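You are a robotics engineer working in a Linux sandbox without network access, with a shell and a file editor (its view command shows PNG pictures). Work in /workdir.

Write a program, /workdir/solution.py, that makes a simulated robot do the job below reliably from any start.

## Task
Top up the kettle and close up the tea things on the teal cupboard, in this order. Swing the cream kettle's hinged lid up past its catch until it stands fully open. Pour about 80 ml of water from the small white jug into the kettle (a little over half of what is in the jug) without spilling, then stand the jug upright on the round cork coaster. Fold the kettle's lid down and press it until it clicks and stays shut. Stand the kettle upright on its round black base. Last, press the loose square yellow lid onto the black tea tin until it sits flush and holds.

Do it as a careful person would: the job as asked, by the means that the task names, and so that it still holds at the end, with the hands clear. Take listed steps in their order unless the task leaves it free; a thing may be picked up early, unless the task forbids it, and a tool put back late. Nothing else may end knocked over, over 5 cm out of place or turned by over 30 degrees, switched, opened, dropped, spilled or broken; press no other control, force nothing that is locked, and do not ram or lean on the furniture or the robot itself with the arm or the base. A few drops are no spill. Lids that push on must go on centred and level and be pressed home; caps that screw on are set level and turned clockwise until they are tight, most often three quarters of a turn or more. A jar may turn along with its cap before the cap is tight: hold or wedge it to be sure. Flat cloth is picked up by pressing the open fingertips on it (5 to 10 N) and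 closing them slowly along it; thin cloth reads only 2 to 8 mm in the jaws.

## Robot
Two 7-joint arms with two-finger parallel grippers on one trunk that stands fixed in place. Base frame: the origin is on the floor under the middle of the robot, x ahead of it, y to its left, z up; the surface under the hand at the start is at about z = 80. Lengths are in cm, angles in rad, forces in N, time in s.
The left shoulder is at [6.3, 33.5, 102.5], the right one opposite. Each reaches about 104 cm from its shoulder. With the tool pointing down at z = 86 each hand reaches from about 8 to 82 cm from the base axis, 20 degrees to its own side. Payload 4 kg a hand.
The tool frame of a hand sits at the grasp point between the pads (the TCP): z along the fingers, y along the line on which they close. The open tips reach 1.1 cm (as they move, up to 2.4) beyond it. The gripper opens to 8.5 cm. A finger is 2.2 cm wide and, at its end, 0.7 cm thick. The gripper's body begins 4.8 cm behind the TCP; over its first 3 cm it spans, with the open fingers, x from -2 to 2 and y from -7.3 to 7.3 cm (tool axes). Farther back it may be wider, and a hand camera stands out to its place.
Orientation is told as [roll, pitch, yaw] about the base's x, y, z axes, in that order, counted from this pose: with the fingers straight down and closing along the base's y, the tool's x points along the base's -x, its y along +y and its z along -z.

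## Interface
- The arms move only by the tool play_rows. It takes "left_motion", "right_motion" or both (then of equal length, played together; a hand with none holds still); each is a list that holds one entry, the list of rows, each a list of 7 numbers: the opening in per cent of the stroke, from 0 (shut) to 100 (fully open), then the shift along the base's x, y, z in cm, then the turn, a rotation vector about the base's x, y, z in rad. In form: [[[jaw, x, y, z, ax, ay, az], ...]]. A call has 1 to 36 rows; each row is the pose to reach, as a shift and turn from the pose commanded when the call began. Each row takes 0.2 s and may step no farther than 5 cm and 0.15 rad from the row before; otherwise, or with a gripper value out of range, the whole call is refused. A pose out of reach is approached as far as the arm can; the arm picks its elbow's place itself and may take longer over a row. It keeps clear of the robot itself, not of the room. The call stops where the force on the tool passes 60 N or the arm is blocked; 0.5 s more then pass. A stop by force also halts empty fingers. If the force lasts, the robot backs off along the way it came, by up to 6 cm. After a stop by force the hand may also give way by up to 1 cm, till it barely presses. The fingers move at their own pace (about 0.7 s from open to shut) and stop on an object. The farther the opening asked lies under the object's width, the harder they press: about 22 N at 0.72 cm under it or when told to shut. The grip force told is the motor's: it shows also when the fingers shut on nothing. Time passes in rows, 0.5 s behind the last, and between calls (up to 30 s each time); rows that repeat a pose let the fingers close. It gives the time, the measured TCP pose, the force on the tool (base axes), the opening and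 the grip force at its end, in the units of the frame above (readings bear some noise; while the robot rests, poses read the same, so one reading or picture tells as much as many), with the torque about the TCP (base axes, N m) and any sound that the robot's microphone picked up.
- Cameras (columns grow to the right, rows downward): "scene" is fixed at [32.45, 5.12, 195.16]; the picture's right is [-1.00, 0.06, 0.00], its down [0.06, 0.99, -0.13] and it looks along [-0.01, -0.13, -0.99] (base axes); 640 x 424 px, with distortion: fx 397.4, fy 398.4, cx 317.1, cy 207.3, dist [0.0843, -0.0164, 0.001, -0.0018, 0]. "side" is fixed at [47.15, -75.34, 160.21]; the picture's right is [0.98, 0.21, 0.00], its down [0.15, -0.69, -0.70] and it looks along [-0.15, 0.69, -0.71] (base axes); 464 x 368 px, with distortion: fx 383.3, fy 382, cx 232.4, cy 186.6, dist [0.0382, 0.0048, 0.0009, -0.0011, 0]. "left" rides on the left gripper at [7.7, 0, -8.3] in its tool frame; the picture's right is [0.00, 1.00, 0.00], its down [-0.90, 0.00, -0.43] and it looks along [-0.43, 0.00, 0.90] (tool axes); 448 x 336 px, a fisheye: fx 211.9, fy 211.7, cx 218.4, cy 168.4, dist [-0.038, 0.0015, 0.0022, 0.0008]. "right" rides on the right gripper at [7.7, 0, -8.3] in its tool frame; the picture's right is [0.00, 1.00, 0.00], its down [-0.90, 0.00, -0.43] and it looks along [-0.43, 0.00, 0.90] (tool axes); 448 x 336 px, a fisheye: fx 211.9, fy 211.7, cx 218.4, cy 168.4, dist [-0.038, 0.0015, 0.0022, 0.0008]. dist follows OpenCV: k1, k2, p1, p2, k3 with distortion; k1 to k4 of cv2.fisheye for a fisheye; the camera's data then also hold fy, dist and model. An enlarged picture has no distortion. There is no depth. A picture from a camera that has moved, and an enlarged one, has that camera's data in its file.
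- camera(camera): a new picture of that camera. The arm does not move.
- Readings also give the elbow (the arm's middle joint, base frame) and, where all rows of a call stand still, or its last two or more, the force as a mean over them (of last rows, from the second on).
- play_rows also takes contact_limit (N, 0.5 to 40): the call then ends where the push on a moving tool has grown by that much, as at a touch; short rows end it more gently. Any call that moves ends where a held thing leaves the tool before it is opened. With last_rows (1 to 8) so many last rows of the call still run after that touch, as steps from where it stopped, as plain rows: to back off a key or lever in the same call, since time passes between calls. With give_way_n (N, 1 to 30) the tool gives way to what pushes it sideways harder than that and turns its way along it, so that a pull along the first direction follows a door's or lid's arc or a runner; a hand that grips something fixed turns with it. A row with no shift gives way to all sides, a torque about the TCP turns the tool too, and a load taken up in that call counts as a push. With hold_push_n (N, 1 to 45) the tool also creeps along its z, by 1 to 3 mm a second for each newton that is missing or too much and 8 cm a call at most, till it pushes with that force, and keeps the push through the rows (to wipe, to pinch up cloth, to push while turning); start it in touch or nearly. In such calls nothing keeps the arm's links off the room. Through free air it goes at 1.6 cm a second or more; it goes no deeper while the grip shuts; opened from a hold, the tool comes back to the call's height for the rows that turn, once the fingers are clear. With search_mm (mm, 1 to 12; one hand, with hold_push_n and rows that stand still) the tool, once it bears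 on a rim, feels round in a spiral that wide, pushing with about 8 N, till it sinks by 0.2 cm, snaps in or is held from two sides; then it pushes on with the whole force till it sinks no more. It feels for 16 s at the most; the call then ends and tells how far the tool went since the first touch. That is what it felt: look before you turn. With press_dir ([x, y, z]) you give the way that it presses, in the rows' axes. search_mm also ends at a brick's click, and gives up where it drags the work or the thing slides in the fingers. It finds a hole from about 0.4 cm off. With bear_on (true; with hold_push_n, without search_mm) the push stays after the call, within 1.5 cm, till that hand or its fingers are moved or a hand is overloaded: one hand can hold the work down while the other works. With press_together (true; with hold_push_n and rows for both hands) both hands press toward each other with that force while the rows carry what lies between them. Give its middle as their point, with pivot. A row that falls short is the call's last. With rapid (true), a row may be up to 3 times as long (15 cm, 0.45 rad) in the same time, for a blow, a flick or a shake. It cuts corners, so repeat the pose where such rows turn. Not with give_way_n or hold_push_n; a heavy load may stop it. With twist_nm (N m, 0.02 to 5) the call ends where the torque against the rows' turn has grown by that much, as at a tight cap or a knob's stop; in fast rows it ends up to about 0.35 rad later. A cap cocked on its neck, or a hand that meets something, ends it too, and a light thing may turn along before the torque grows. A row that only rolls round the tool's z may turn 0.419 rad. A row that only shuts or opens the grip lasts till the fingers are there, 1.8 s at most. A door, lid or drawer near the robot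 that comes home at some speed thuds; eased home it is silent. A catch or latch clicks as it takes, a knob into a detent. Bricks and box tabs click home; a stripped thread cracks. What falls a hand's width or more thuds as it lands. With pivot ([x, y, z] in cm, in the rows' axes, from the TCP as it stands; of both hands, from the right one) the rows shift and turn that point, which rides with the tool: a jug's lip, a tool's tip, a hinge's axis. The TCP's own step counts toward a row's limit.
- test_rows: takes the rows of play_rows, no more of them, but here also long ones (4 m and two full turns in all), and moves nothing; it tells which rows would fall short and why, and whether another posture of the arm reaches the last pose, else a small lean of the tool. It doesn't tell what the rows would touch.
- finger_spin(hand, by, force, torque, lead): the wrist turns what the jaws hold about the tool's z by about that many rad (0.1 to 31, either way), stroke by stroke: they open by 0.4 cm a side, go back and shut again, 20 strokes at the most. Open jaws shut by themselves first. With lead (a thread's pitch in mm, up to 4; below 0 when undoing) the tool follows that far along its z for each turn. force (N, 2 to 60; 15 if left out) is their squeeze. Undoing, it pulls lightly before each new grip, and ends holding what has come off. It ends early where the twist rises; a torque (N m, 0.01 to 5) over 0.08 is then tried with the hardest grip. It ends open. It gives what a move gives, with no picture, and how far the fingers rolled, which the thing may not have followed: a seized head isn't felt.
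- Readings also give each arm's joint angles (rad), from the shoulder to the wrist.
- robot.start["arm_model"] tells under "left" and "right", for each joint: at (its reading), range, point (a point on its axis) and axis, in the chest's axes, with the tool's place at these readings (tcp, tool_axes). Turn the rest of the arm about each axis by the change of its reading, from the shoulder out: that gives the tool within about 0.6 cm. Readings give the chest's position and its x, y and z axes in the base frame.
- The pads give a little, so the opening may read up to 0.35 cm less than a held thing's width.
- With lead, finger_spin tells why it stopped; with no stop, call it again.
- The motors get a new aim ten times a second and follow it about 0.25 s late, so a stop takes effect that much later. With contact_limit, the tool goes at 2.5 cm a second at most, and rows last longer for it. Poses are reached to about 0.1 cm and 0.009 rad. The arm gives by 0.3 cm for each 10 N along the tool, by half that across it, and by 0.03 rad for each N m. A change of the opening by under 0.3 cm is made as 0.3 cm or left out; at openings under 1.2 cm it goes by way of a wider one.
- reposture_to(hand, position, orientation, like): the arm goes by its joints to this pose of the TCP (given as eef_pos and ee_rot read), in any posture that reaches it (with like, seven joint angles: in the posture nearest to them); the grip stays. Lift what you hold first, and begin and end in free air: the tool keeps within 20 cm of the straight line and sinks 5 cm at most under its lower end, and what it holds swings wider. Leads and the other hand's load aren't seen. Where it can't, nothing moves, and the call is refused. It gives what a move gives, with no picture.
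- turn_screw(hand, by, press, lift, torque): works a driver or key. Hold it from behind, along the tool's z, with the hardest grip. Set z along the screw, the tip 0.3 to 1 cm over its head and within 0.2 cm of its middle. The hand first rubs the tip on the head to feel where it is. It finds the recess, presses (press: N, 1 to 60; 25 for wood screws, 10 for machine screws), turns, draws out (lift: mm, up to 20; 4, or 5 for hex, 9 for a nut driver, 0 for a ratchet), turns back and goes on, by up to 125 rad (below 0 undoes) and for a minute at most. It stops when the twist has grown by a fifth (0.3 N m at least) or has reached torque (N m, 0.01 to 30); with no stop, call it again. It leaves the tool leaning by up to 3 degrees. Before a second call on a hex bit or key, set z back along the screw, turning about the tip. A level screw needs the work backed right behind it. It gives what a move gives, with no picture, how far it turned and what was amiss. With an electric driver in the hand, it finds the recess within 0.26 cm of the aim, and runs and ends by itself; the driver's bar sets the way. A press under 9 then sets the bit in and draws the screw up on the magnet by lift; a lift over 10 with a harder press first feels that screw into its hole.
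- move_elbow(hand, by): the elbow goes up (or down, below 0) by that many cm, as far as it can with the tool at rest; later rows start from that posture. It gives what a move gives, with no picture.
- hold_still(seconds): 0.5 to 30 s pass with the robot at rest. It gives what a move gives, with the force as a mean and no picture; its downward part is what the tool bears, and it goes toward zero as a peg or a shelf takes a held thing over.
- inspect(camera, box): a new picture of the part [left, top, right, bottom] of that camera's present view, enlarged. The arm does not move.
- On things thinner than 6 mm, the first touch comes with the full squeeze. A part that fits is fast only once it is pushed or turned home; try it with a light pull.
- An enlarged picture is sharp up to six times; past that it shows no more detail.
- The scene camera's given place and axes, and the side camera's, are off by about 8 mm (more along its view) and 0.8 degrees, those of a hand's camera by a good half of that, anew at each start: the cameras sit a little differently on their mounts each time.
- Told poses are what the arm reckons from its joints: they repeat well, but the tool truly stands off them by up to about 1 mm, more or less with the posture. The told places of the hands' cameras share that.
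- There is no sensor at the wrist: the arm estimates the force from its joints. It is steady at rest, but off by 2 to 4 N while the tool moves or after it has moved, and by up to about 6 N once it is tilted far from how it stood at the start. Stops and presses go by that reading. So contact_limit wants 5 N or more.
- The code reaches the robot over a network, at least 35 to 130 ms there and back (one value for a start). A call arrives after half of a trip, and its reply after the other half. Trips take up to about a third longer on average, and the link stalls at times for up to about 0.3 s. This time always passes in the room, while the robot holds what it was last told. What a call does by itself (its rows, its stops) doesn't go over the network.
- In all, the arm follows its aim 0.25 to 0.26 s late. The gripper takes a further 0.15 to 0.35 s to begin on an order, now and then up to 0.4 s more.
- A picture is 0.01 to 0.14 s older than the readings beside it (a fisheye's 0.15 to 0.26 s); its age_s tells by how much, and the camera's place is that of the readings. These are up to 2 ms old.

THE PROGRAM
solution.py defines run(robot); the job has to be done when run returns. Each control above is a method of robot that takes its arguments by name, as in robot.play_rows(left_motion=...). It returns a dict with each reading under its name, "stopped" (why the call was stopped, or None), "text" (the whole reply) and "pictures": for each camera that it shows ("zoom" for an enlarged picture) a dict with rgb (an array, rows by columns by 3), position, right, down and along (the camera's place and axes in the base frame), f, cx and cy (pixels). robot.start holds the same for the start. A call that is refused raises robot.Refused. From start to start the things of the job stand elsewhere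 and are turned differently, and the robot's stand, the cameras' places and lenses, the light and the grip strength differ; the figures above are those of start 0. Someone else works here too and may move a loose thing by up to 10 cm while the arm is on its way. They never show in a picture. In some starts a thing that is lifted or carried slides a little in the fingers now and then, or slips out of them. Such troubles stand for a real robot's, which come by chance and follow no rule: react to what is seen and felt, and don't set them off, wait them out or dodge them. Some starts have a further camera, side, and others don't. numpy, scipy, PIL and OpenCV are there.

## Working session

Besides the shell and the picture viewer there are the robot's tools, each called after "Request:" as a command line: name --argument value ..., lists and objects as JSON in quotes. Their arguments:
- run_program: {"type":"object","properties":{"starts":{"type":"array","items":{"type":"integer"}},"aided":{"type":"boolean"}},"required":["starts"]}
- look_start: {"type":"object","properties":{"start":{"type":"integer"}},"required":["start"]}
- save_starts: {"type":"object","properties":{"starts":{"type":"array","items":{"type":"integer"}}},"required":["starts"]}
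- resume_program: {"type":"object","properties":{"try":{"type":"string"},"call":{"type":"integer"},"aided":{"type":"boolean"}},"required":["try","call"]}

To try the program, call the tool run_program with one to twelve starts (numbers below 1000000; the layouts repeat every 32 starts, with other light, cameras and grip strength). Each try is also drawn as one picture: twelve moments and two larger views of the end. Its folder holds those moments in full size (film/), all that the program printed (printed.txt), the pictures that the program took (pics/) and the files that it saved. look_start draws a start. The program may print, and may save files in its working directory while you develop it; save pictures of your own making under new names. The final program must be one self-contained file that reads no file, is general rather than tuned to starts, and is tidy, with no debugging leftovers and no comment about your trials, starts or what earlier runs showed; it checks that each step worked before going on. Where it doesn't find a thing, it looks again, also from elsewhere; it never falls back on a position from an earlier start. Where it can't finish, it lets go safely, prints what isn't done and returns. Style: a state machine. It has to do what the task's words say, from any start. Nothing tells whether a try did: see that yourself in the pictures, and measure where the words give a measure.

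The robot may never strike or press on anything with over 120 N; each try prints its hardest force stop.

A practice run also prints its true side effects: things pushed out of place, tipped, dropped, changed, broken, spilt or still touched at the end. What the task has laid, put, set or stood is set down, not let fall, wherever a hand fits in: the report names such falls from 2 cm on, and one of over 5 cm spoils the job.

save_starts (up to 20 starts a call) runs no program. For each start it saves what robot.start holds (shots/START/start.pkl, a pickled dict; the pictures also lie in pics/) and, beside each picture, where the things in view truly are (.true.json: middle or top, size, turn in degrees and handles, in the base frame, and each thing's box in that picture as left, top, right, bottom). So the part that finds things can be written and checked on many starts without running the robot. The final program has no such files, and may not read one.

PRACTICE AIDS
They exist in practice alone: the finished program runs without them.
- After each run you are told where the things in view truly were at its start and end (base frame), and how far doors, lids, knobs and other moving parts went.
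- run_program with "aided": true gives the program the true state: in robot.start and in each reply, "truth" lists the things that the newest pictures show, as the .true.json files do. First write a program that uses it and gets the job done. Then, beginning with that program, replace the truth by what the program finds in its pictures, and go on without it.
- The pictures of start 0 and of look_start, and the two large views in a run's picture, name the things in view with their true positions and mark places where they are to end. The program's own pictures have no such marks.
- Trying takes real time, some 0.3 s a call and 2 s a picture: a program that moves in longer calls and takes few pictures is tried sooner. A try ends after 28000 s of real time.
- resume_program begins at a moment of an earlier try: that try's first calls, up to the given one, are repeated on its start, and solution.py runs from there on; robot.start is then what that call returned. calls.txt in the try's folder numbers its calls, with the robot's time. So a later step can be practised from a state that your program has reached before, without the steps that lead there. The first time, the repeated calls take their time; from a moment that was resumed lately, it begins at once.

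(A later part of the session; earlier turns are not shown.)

Request:
run_program --starts '[170,171,172,173,174,175,176,177,178,179,180,181]'

```text
start 170: the program ran to its end; ended at 481 s after 206 calls; force stops 0; side effects: none; picture: runs/047_start170/film.png
truly, at the start (base frame, cm): kettle lid middle [53.3, -17.1, 99.9], turned to -0.0 degrees (shut 0.0, open 82.0); milk jug middle [32.4, 1.0, 85.0], turned 89.0 degrees; kettle middle [55.8, -15.8, 89.8], turned 28.0 degrees; coaster middle [32.5, 20.2, 80.3], turned 59.0 degrees; electric kettle base top [51.3, -39.3, 81.9], turned -135.0 degrees; tea tin middle [47.6, 2.9, 85.6], turned -158.0 degrees; lid middle [46.0, 22.0, 80.9], turned 0.0 degrees
truly, at the end (base frame, cm): kettle lid middle [52.0, -38.9, 101.5], turned to -0.0 degrees (shut 0.0, open 82.0); milk jug middle [34.3, 19.9, 85.6], turned -12.0 degrees; kettle middle [52.3, -36.1, 91.4], turned 83.0 degrees; coaster middle [32.5, 20.2, 80.3], turned 59.0 degrees; tea tin middle [47.7, 2.9, 85.6], turned -158.0 degrees; kettle plug middle [66.8, -51.0, 98.0], turned -90.0 degrees; kettle cord middle [56.4, -50.6, 85.9]; teaspoon middle [35.0, 32.0, 80.7], turned 10.0 degrees; teapot middle [39.6, 70.0, 91.9], turned 0.0 degrees; dial middle [57.0, 33.0, 84.8], turned to 0.0 degrees (shut 0.0, open 355.0); kettle base middle [51.6, -39.4, 81.1], turned 142.0 degrees; kitchen timer middle [57.0, 33.0, 81.7], turned -90.0 degrees; kettle switch middle [62.2, -34.8, 83.8], turned to 0.0 degrees (shut 0.0, open 14.0)
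truly, parts that move: kettle lid turns from 0 (shut) to 82 (open) degrees: -0 at the start, -0 to 82 on the way, -0 at the end; dial turns from 0 (shut) to 355 (open) degrees: 0 at the start, 0 to 0 on the way, 0 at the end; kettle switch turns from 0 (shut) to 14 (open) degrees: -0 at the start, -0 to -0 on the way, 0 at the end; right tea cupboard door turns from 0 (shut) to 108 (open) degrees: 0 at the start, 0 to 0 on the way, 0 at the end; left tea cupboard door turns from 0 (shut) to 108 (open) degrees: 0 at the start, 0 to 0 on the way, 0 at the end
Poured: 81 of 140 ml
Done: the kettle's lid clicked shut and the tin's lid snapped home

start 171: the program ran to its end; ended at 386 s after 175 calls; force stops 0; side effects: none; picture: runs/047_start171/film.png
truly, at the start (base frame, cm): kettle lid middle [35.0, -5.3, 99.9], turned to -0.0 degrees (shut 0.0, open 82.0); milk jug middle [34.2, 9.1, 85.0], turned -180.0 degrees; kettle middle [37.8, -5.4, 89.8], turned -2.0 degrees; coaster middle [31.8, 24.8, 80.3], turned -33.0 degrees; electric kettle base top [45.6, -30.7, 81.7], turned -23.0 degrees; tea tin middle [53.3, 18.9, 85.6], turned 152.0 degrees; kettle switch middle [40.0, -15.1, 82.2], turned to -0.0 degrees (shut 0.0, open 14.0); lid middle [46.0, 32.0, 80.9], turned 0.0 degrees; kettle base middle [45.6, -30.7, 81.1], turned -113.0 degrees
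truly, at the end (base frame, cm): kettle lid middle [45.7, -31.4, 101.5], turned to -0.0 degrees (shut 0.0, open 82.0); milk jug middle [30.1, 24.9, 85.6], turned 178.0 degrees; kettle middle [44.7, -34.0, 91.4], turned -109.0 degrees; coaster middle [31.8, 24.8, 80.3], turned -33.0 degrees; electric kettle base top [45.6, -30.7, 81.7], turned -23.0 degrees; tea tin middle [53.3, 18.9, 85.6], turned 153.0 degrees; kettle plug middle [66.8, -41.0, 98.0], turned -90.0 degrees; kettle switch middle [34.8, -33.1, 83.8], turned to 0.0 degrees (shut 0.0, open 14.0); teaspoon middle [35.0, 42.0, 80.7], turned 10.0 degrees; dial middle [57.0, 43.0, 84.8], turned to 0.0 degrees (shut 0.0, open 355.0); lid middle [53.3, 18.9, 90.7], turned -28.0 degrees; kettle base middle [45.6, -30.7, 81.1], turned -113.0 degrees; kettle cord middle [61.3, -41.2, 84.6]; kitchen timer middle [57.0, 43.0, 81.7], turned -90.0 degrees
truly, parts that move: kettle lid turns from 0 (shut) to 82 (open) degrees: -0 at the start, -0 to 82 on the way, -0 at the end; kettle switch turns from 0 (shut) to 14 (open) degrees: -0 at the start, -0 to -0 on the way, 0 at the end; dial turns from 0 (shut) to 355 (open) degrees: 0 at the start, 0 to 0 on the way, 0 at the end; left tea cupboard door turns from 0 (shut) to 108 (open) degrees: 0 at the start, 0 to 0 on the way, 0 at the end
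Poured: 78 of 137 ml
Done: the kettle's lid clicked shut and the tin's lid snapped home

start 172: the program ran to its end; ended at 547 s after 237 calls; force stops 0; side effects: none; picture: runs/047_start172/film.png
truly, at the start (base frame, cm): kettle lid middle [61.3, -4.9, 99.9], turned to -0.0 degrees (shut 0.0, open 82.0); milk jug middle [54.0, 11.1, 85.0], turned 76.0 degrees; kettle middle [64.1, -5.0, 89.8], turned 0.0 degrees; coaster middle [48.3, 28.2, 80.3], turned -62.0 degrees; electric kettle base top [68.4, -27.7, 81.7], turned 43.0 degrees; tea tin middle [75.4, 11.3, 85.6], turned -107.0 degrees
truly, at the end (base frame, cm): kettle lid middle [68.5, -27.8, 101.5], turned to -0.0 degrees (shut 0.0, open 82.0); milk jug middle [46.5, 28.5, 85.6], turned 178.0 degrees; kettle middle [69.6, -25.2, 91.4], turned 68.0 degrees; coaster middle [48.3, 28.2, 80.3], turned -62.0 degrees; electric kettle base top [68.4, -27.7, 81.7], turned 43.0 degrees; tea tin middle [75.4, 11.2, 85.6], turned -108.0 degrees; teaspoon middle [50.0, 42.0, 80.7], turned 10.0 degrees
truly, parts that move: kettle lid turns from 0 (shut) to 82 (open) degrees: -0 at the start, -0 to 82 on the way, -0 at the end; kettle switch turns from 0 (shut) to 14 (open) degrees: -0 at the start, -0 to -0 on the way, 0 at the end; dial turns from 0 (shut) to 355 (open) degrees: 0 at the start, 0 to 0 on the way, 0 at the end; left tea cupboard door turns from 0 (shut) to 108 (open) degrees: 0 at the start, 0 to 0 on the way, 0 at the end
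check_jug: found no way to move the right hand
Poured: 79 of 141 ml
set_lid: found no way to set the lid down
Done: the kettle's lid clicked shut and the tin's lid snapped home

start 173: the program ran to its end; ended at 474 s after 201 calls; force stops 0; side effects: none; picture: runs/047_start173/film.png
truly, at the start (base frame, cm): kettle lid middle [58.3, -9.8, 99.9], turned to -0.0 degrees (shut 0.0, open 82.0); milk jug middle [33.6, 5.5, 85.0], turned 26.0 degrees; kettle middle [57.5, -7.1, 89.8], turned 108.0 degrees; coaster middle [30.7, 22.8, 80.3], turned 6.0 degrees; electric kettle base top [51.9, -34.6, 81.7], turned -81.0 degrees; tea tin middle [60.8, 23.9, 85.6], turned -81.0 degrees; kettle plug middle [66.8, -46.0, 98.0], turned -90.0 degrees; lid middle [46.0, 27.0, 80.9], turned 0.0 degrees; kettle cord middle [59.2, -49.0, 86.1]
truly, at the end (base frame, cm): kettle lid middle [51.9, -35.1, 101.5], turned to -0.0 degrees (shut 0.0, open 82.0); milk jug middle [32.2, 21.9, 85.6], turned -34.0 degrees; kettle middle [50.6, -37.6, 91.4], turned -116.0 degrees; coaster middle [30.7, 22.8, 80.3], turned 6.0 degrees; electric kettle base top [51.9, -34.6, 81.7], turned -81.0 degrees; tea tin middle [60.8, 23.8, 85.6], turned -81.0 degrees; kettle switch middle [40.9, -35.5, 83.8], turned to 0.0 degrees (shut 0.0, open 14.0); kettle plug middle [66.8, -46.0, 98.0], turned -90.0 degrees; teaspoon middle [35.0, 37.0, 80.7], turned 10.0 degrees; dial middle [57.0, 38.0, 84.8], turned to 0.0 degrees (shut 0.0, open 355.0); kettle cord middle [59.2, -49.0, 86.1]; lid middle [60.8, 23.8, 90.7], turned -81.0 degrees; kettle base middle [51.9, -34.6, 81.1], turned -171.0 degrees; kitchen timer middle [57.0, 38.0, 81.7], turned -90.0 degrees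; teapot middle [39.6, 75.0, 91.9], turned 0.0 degrees
truly, parts that move: kettle lid turns from 0 (shut) to 82 (open) degrees: -0 at the start, -0 to 82 on the way, -0 at the end; dial turns from 0 (shut) to 355 (open) degrees: 0 at the start, 0 to 0 on the way, 0 at the end; kettle switch turns from 0 (shut) to 14 (open) degrees: -0 at the start, -0 to -0 on the way, 0 at the end; left tea cupboard door turns from 0 (shut) to 108 (open) degrees: 0 at the start, 0 to 0 on the way, 0 at the end
Poured: 80 of 140 ml
Done: the kettle's lid clicked shut and the tin's lid snapped home

start 174: the program ran to its end; ended at 393 s after 173 calls; force stops 0; side effects: none; picture: runs/047_start174/film.png
truly, at the start (base frame, cm): kettle lid middle [45.3, -14.6, 99.9], turned to -0.0 degrees (shut 0.0, open 82.0); milk jug middle [31.5, 3.7, 85.0], turned 143.0 degrees; kettle middle [42.5, -14.5, 89.8], turned -179.0 degrees; coaster middle [48.7, 4.0, 80.3], turned 5.0 degrees; electric kettle base top [45.1, -43.1, 81.7], turned 91.0 degrees; tea tin middle [62.9, 19.0, 85.6], turned 75.0 degrees; kettle switch middle [39.9, -4.9, 82.2], turned to -0.0 degrees (shut 0.0, open 14.0); lid middle [46.0, 27.0, 80.9], turned 0.0 degrees
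truly, at the end (base frame, cm): kettle lid middle [45.2, -43.2, 101.5], turned to -0.0 degrees (shut 0.0, open 82.0); milk jug middle [47.0, 3.9, 85.6], turned 172.0 degrees; kettle middle [45.3, -46.0, 91.4], turned -86.0 degrees; coaster middle [48.7, 4.0, 80.3], turned 5.0 degrees; electric kettle base top [45.1, -43.1, 81.7], turned 91.0 degrees; tea tin middle [63.0, 18.9, 85.6], turned 75.0 degrees; kettle switch middle [35.9, -49.0, 83.8], turned to 0.0 degrees (shut 0.0, open 14.0); kettle plug middle [66.8, -46.0, 98.0], turned -90.0 degrees; kettle cord middle [56.2, -40.4, 86.4]; teaspoon middle [35.0, 37.0, 80.7], turned 10.0 degrees; kettle base middle [45.1, -43.1, 81.1], turned 1.0 degrees; dial middle [57.0, 38.0, 84.8], turned to 0.0 degrees (shut 0.0, open 355.0); kitchen timer middle [57.0, 38.0, 81.7], turned -90.0 degrees; teapot middle [39.6, 75.0, 91.9], turned 0.0 degrees; lid middle [63.0, 18.9, 90.7], turned -105.0 degrees
truly, parts that move: kettle lid turns from 0 (shut) to 82 (open) degrees: -0 at the start, -0 to 82 on the way, -0 at the end; kettle switch turns from 0 (shut) to 14 (open) degrees: -0 at the start, -0 to -0 on the way, 0 at the end; dial turns from 0 (shut) to 355 (open) degrees: 0 at the start, 0 to 0 on the way, 0 at the end; left tea cupboard door turns from 0 (shut) to 108 (open) degrees: 0 at the start, 0 to 0 on the way, 0 at the end
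Poured: 82 of 140 ml
Done: the kettle's lid clicked shut and the tin's lid snapped home

start 175: the program ran to its end; ended at 405 s after 180 calls; force stops 0; side effects: none; picture: runs/047_start175/film.png
truly, at the start (base frame, cm): kettle lid middle [35.4, -9.5, 99.9], turned to -0.0 degrees (shut 0.0, open 82.0); milk jug middle [45.5, 10.2, 85.0], turned -165.0 degrees; kettle middle [38.0, -10.5, 89.8], turned -21.0 degrees; coaster middle [32.4, 25.6, 80.3], turned 173.0 degrees; electric kettle base top [38.6, -37.6, 81.7], turned 16.0 degrees; tea tin middle [57.9, -0.3, 85.6], turned -100.0 degrees; kettle switch middle [36.9, -20.4, 82.2], turned to -0.0 degrees (shut 0.0, open 14.0); lid middle [46.0, 27.0, 80.9], turned 0.0 degrees; kettle base middle [38.6, -37.6, 81.1], turned -74.0 degrees
truly, at the end (base frame, cm): kettle lid middle [38.9, -37.9, 101.5], turned to -0.0 degrees (shut 0.0, open 82.0); milk jug middle [31.3, 27.0, 85.6], turned 132.0 degrees; kettle middle [38.7, -40.7, 91.4], turned -93.0 degrees; coaster middle [32.4, 25.6, 80.3], turned 173.0 degrees; tea tin middle [58.0, -0.3, 85.6], turned -99.0 degrees; kettle plug middle [66.8, -46.0, 98.0], turned -90.0 degrees; kettle switch middle [28.9, -42.5, 83.8], turned to 0.0 degrees (shut 0.0, open 14.0); kettle base middle [38.6, -37.6, 81.1], turned -74.0 degrees; teaspoon middle [35.0, 37.0, 80.7], turned 10.0 degrees; kettle cord middle [58.0, -41.2, 85.2]; dial middle [57.0, 38.0, 84.8], turned to 0.0 degrees (shut 0.0, open 355.0); kitchen timer middle [57.0, 38.0, 81.7], turned -90.0 degrees; teapot middle [39.6, 75.0, 91.9], turned 0.0 degrees
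truly, parts that move: kettle lid turns from 0 (shut) to 82 (open) degrees: -0 at the start, -0 to 82 on the way, -0 at the end; kettle switch turns from 0 (shut) to 14 (open) degrees: -0 at the start, -0 to -0 on the way, 0 at the end; dial turns from 0 (shut) to 355 (open) degrees: 0 at the start, 0 to 0 on the way, 0 at the end; left tea cupboard door turns from 0 (shut) to 108 (open) degrees: 0 at the start, 0 to 0 on the way, 0 at the end
Poured: 80 of 140 ml
Done: the kettle's lid clicked shut and the tin's lid snapped home

start 176: the program ran to its end; ended at 408 s after 180 calls; force stops 0; side effects: none; picture: runs/047_start176/film.png
truly, at the start (base frame, cm): kettle lid middle [39.8, -8.2, 99.9], turned to -0.0 degrees (shut 0.0, open 82.0); milk jug middle [44.7, 8.9, 85.0], turned 43.0 degrees; kettle middle [39.5, -11.0, 89.8], turned -96.0 degrees; coaster middle [31.5, 24.9, 80.3], turned 87.0 degrees; electric kettle base top [52.5, -35.1, 81.7], turned -177.0 degrees; tea tin middle [60.0, 0.9, 85.6], turned -3.0 degrees; kettle switch middle [29.6, -12.4, 82.2], turned to -0.0 degrees (shut 0.0, open 14.0); lid middle [46.0, 27.0, 80.9], turned 0.0 degrees
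truly, at the end (base frame, cm): kettle lid middle [53.6, -35.1, 101.9], turned to -0.0 degrees (shut 0.0, open 82.0); milk jug middle [30.2, 26.2, 85.6], turned 142.0 degrees; kettle middle [51.9, -38.0, 92.0], turned -118.0 degrees; coaster middle [31.5, 24.9, 80.3], turned 87.0 degrees; electric kettle base top [53.8, -36.0, 81.7], turned -168.0 degrees; tea tin middle [60.0, 0.9, 85.6], turned -3.0 degrees; kettle switch middle [42.0, -36.0, 84.6], turned to 0.0 degrees (shut 0.0, open 14.0); kettle plug middle [66.8, -46.0, 98.0], turned -90.0 degrees; kettle cord middle [56.3, -42.6, 85.6]; teaspoon middle [35.0, 37.0, 80.7], turned 10.0 degrees; dial middle [57.0, 38.0, 84.8], turned to 0.0 degrees (shut 0.0, open 355.0); kettle base middle [53.8, -36.0, 81.1], turned 102.0 degrees; kitchen timer middle [57.0, 38.0, 81.7], turned -90.0 degrees; teapot middle [39.6, 75.0, 91.9], turned 0.0 degrees
truly, parts that move: kettle lid turns from 0 (shut) to 82 (open) degrees: -0 at the start, -0 to 82 on the way, -0 at the end; kettle switch turns from 0 (shut) to 14 (open) degrees: -0 at the start, -0 to -0 on the way, 0 at the end; dial turns from 0 (shut) to 355 (open) degrees: 0 at the start, 0 to 0 on the way, 0 at the end; left tea cupboard door turns from 0 (shut) to 108 (open) degrees: 0 at the start, 0 to 0 on the way, 0 at the end
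Poured: 85 of 140 ml
Done: the kettle's lid clicked shut and the tin's lid snapped home

start 177: the program ran to its end; ended at 429 s after 193 calls; force stops 0; side effects: none; picture: runs/047_start177/film.png
truly, at the start (base frame, cm): kettle lid middle [52.0, -3.5, 99.9], turned to -0.0 degrees (shut 0.0, open 82.0); milk jug middle [35.8, 12.0, 85.0], turned 0.0 degrees; kettle middle [54.8, -3.7, 89.8], turned -3.0 degrees; coaster middle [33.0, 23.6, 80.3], turned -65.0 degrees; electric kettle base top [56.0, -33.7, 81.7], turned 75.0 degrees; tea tin middle [56.8, 11.6, 85.6], turned -169.0 degrees; kettle switch middle [56.8, -13.4, 82.2], turned to -0.0 degrees (shut 0.0, open 14.0); kettle cord middle [61.4, -30.1, 89.3]
truly, at the end (base frame, cm): kettle lid middle [55.8, -33.6, 101.5], turned to -0.0 degrees (shut 0.0, open 82.0); milk jug middle [31.8, 25.1, 85.6], turned 129.0 degrees; kettle middle [55.4, -36.4, 91.4], turned -98.0 degrees; coaster middle [33.0, 23.6, 80.3], turned -65.0 degrees; electric kettle base top [55.8, -32.9, 81.7], turned 80.0 degrees; tea tin middle [56.9, 11.6, 85.6], turned -169.0 degrees; kettle plug middle [66.8, -41.0, 98.0], turned -90.0 degrees; kettle switch middle [45.5, -37.4, 83.8], turned to 0.0 degrees (shut 0.0, open 14.0); teaspoon middle [35.0, 42.0, 80.7], turned 10.0 degrees; dial middle [57.0, 43.0, 84.8], turned to 0.0 degrees (shut 0.0, open 355.0); kettle cord middle [62.1, -31.2, 87.2]; kitchen timer middle [57.0, 43.0, 81.7], turned -90.0 degrees; kettle base middle [55.8, -32.9, 81.1], turned -10.0 degrees; lid middle [56.9, 11.6, 90.7], turned 12.0 degrees
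truly, parts that move: kettle lid turns from 0 (shut) to 82 (open) degrees: -0 at the start, -0 to 82 on the way, -0 at the end; kettle switch turns from 0 (shut) to 14 (open) degrees: -0 at the start, -0 to -0 on the way, 0 at the end; dial turns from 0 (shut) to 355 (open) degrees: 0 at the start, 0 to 0 on the way, 0 at the end; left tea cupboard door turns from 0 (shut) to 108 (open) degrees: 0 at the start, 0 to 0 on the way, 0 at the end
Poured: 81 of 140 ml
Done: the kettle's lid clicked shut and the tin's lid snapped home

start 178: the program ran to its end; ended at 773 s after 337 calls; force stops 0; side effects: none; picture: runs/047_start178/film.png
truly, at the start (base frame, cm): kettle lid middle [59.3, -13.8, 99.9], turned to -0.0 degrees (shut 0.0, open 82.0); milk jug middle [40.1, -3.9, 85.0], turned -169.0 degrees; kettle middle [59.0, -11.0, 89.8], turned 96.0 degrees; coaster middle [38.5, 23.1, 80.3], turned 150.0 degrees; electric kettle base top [59.9, -39.0, 81.8], turned 142.0 degrees; tea tin middle [52.8, 37.4, 85.6], turned 3.0 degrees; lid middle [51.0, 27.0, 80.9], turned 0.0 degrees
truly, at the end (base frame, cm): kettle lid middle [63.0, -42.0, 102.3], turned to -0.0 degrees (shut 0.0, open 82.0); milk jug middle [37.1, 22.0, 85.6], turned -138.0 degrees; kettle middle [64.4, -43.8, 92.1], turned -71.0 degrees; coaster middle [38.5, 23.1, 80.3], turned 149.0 degrees; electric kettle base top [63.7, -42.1, 81.9], turned 127.0 degrees; tea tin middle [52.8, 37.4, 85.6], turned 3.0 degrees; teaspoon middle [40.0, 37.0, 80.7], turned 10.0 degrees; kettle plug middle [71.8, -46.0, 98.0], turned -90.0 degrees; kettle switch middle [56.6, -48.5, 83.6], turned to -0.0 degrees (shut 0.0, open 14.0); dial middle [62.0, 38.0, 84.8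], turned to 0.0 degrees (shut 0.0, open 355.0); lid middle [51.0, 27.0, 80.9], turned 0.0 degrees; teapot middle [44.6, 75.0, 91.9], turned 0.0 degrees; kitchen timer middle [62.0, 38.0, 81.7], turned -90.0 degrees; kettle cord middle [66.9, -41.7, 84.8]; kettle base middle [63.7, -42.1, 81.4], turned 37.0 degrees
truly, parts that move: kettle lid turns from 0 (shut) to 82 (open) degrees: -0 at the start, -0 to 82 on the way, -0 at the end; dial turns from 0 (shut) to 355 (open) degrees: 0 at the start, 0 to 0 on the way, 0 at the end; kettle switch turns from 0 (shut) to 14 (open) degrees: -0 at the start, -0 to -0 on the way, -0 at the end
arrange: the thing slipped out of the fingers
Poured: 81 of 140 ml
Poured: 81 of 140 ml
check_kettle: the base is no longer where it was
check_kettle: the base is no longer where it was
check_kettle: the base is no longer where it was
check_kettle: the base is no longer where it was
move_kettle: found no way to lift the kettle
Not done: standing the kettle on its base; pressing the lid onto the tin; the last check

start 179: the program ran to its end; ended at 429 s after 189 calls; force stops 0; side effects: none; picture: runs/047_start179/film.png
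truly, at the start (base frame, cm): kettle lid middle [55.8, -12.8, 99.9], turned to -0.0 degrees (shut 0.0, open 82.0); milk jug middle [32.9, 1.4, 85.0], turned -102.0 degrees; kettle middle [53.2, -11.8, 89.8], turned 159.0 degrees; coaster middle [31.3, 24.8, 80.3], turned -96.0 degrees; electric kettle base top [40.2, -36.6, 81.7], turned -58.0 degrees; tea tin middle [56.4, 17.7, 85.6], turned 100.0 degrees; lid middle [46.0, 27.0, 80.9], turned 0.0 degrees; kettle base middle [40.2, -36.6, 81.1], turned -148.0 degrees
truly, at the end (base frame, cm): kettle lid middle [40.4, -36.6, 101.5], turned to -0.0 degrees (shut 0.0, open 82.0); milk jug middle [30.3, 26.4, 85.6], turned 123.0 degrees; kettle middle [38.7, -38.8, 91.4], turned -126.0 degrees; coaster middle [31.3, 24.8, 80.3], turned -96.0 degrees; electric kettle base top [40.2, -36.6, 81.7], turned -58.0 degrees; tea tin middle [56.5, 17.6, 85.6], turned 100.0 degrees; kettle plug middle [66.8, -46.0, 98.0], turned -90.0 degrees; kettle switch middle [29.5, -35.0, 83.8], turned to 0.0 degrees (shut 0.0, open 14.0); kettle cord middle [56.1, -47.3, 85.9]; kettle base middle [40.2, -36.6, 81.1], turned -148.0 degrees; teaspoon middle [35.0, 37.0, 80.7], turned 10.0 degrees; dial middle [57.0, 38.0, 84.8], turned to 0.0 degrees (shut 0.0, open 355.0); kitchen timer middle [57.0, 38.0, 81.7], turned -90.0 degrees; lid middle [56.5, 17.6, 90.7], turned 10.0 degrees; teapot middle [39.6, 75.0, 91.9], turned 0.0 degrees
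truly, parts that move: kettle lid turns from 0 (shut) to 82 (open) degrees: -0 at the start, -0 to 82 on the way, -0 at the end; dial turns from 0 (shut) to 355 (open) degrees: 0 at the start, 0 to 0 on the way, 0 at the end; kettle switch turns from 0 (shut) to 14 (open) degrees: -0 at the start, -0 to -0 on the way, 0 at the end; left tea cupboard door turns from 0 (shut) to 108 (open) degrees: 0 at the start, 0 to 0 on the way, 0 at the end
Poured: 82 of 138 ml
Done: the kettle's lid clicked shut and the tin's lid snapped home

start 180: the program ran to its end; ended at 487 s after 214 calls; force stops 0; side effects: none; picture: runs/047_start180/film.png
truly, at the start (base frame, cm): kettle lid middle [52.7, -1.1, 99.9], turned to -0.0 degrees (shut 0.0, open 82.0); milk jug middle [33.5, 1.2, 85.0], turned -45.0 degrees; kettle middle [52.5, 1.7, 89.8], turned 95.0 degrees; coaster middle [35.0, 18.9, 80.3], turned 46.0 degrees; electric kettle base top [52.4, -30.6, 81.7], turned 62.0 degrees; tea tin middle [61.5, 25.5, 85.6], turned -10.0 degrees; lid middle [46.0, 32.0, 80.9], turned 0.0 degrees
truly, at the end (base frame, cm): kettle lid middle [52.5, -30.9, 101.5], turned to -0.0 degrees (shut 0.0, open 82.0); milk jug middle [33.3, 18.5, 85.6], turned -171.0 degrees; kettle middle [53.1, -28.1, 91.4], turned 78.0 degrees; coaster middle [35.0, 18.9, 80.3], turned 46.0 degrees; electric kettle base top [52.3, -30.7, 81.7], turned 62.0 degrees; tea tin middle [61.5, 25.5, 85.6], turned -9.0 degrees; kettle plug middle [66.8, -41.0, 98.0], turned -90.0 degrees; teaspoon middle [35.0, 42.0, 80.7], turned 10.0 degrees; dial middle [57.0, 43.0, 84.8], turned to 0.0 degrees (shut 0.0, open 355.0); lid middle [61.5, 25.5, 90.7], turned -99.0 degrees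; kitchen timer middle [57.0, 43.0, 81.7], turned -90.0 degrees; kettle base middle [52.3, -30.7, 81.1], turned -28.0 degrees; kettle cord middle [63.0, -31.5, 85.3]; kettle switch middle [63.1, -27.8, 83.8], turned to 0.0 degrees (shut 0.0, open 14.0)
truly, parts that move: kettle lid turns from 0 (shut) to 82 (open) degrees: -0 at the start, -0 to 82 on the way, -0 at the end; dial turns from 0 (shut) to 355 (open) degrees: 0 at the start, 0 to 0 on the way, 0 at the end; kettle switch turns from 0 (shut) to 14 (open) degrees: -0 at the start, -0 to -0 on the way, 0 at the end; left tea cupboard door turns from 0 (shut) to 108 (open) degrees: 0 at the start, 0 to 0 on the way, 0 at the end
open_lid: the kettle's lid does not stand open
Poured: 83 of 140 ml
Done: the kettle's lid clicked shut and the tin's lid snapped home

start 181: the program ran to its end; ended at 406 s after 181 calls; force stops 0; side effects: none; picture: runs/047_start181/film.png
truly, at the start (base frame, cm): kettle lid middle [53.9, -7.1, 99.9], turned to -0.0 degrees (shut 0.0, open 82.0); milk jug middle [35.8, -12.7, 85.0], turned 102.0 degrees; kettle middle [56.4, -5.8, 89.8], turned 28.0 degrees; coaster middle [33.6, 20.0, 80.3], turned 159.0 degrees; electric kettle base top [54.7, -42.3, 81.7], turned 94.0 degrees; tea tin middle [60.0, 27.9, 85.6], turned 77.0 degrees
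truly, at the end (base frame, cm): kettle lid middle [54.8, -41.7, 101.5], turned to -0.0 degrees (shut 0.0, open 82.0); milk jug middle [31.9, 19.7, 85.6], turned -171.0 degrees; kettle middle [55.0, -38.9, 91.4], turned 88.0 degrees; coaster middle [33.6, 20.0, 80.3], turned 159.0 degrees; electric kettle base top [54.7, -42.3, 81.7], turned 94.0 degrees; tea tin middle [60.1, 27.9, 85.6], turned 77.0 degrees; kettle plug middle [66.8, -46.0, 98.0], turned -90.0 degrees; teaspoon middle [35.0, 37.0, 80.7], turned 10.0 degrees; lid middle [60.1, 27.9, 90.7], turned -13.0 degrees; dial middle [57.0, 38.0, 84.8], turned to 0.0 degrees (shut 0.0, open 355.0); kettle cord middle [61.3, -37.6, 85.7]; kettle base middle [54.7, -42.3, 81.1], turned 4.0 degrees; kitchen timer middle [57.0, 38.0, 81.7], turned -90.0 degrees; teapot middle [39.6, 75.0, 91.9], turned 0.0 degrees; kettle switch middle [64.7, -36.8, 83.8], turned to 0.0 degrees (shut 0.0, open 14.0)
truly, parts that move: kettle lid turns from 0 (shut) to 82 (open) degrees: -0 at the start, -0 to 82 on the way, -0 at the end; dial turns from 0 (shut) to 355 (open) degrees: 0 at the start, 0 to 0 on the way, 0 at the end; kettle switch turns from 0 (shut) to 14 (open) degrees: -0 at the start, -0 to -0 on the way, 0 at the end; right tea cupboard door turns from 0 (shut) to 108 (open) degrees: 0 at the start, 0 to 0 on the way, 0 at the end; left tea cupboard door turns from 0 (shut) to 108 (open) degrees: 0 at the start, 0 to 0 on the way, 0 at the end
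Poured: 82 of 139 ml
Done: the kettle's lid clicked shut and the tin's lid snapped home
```

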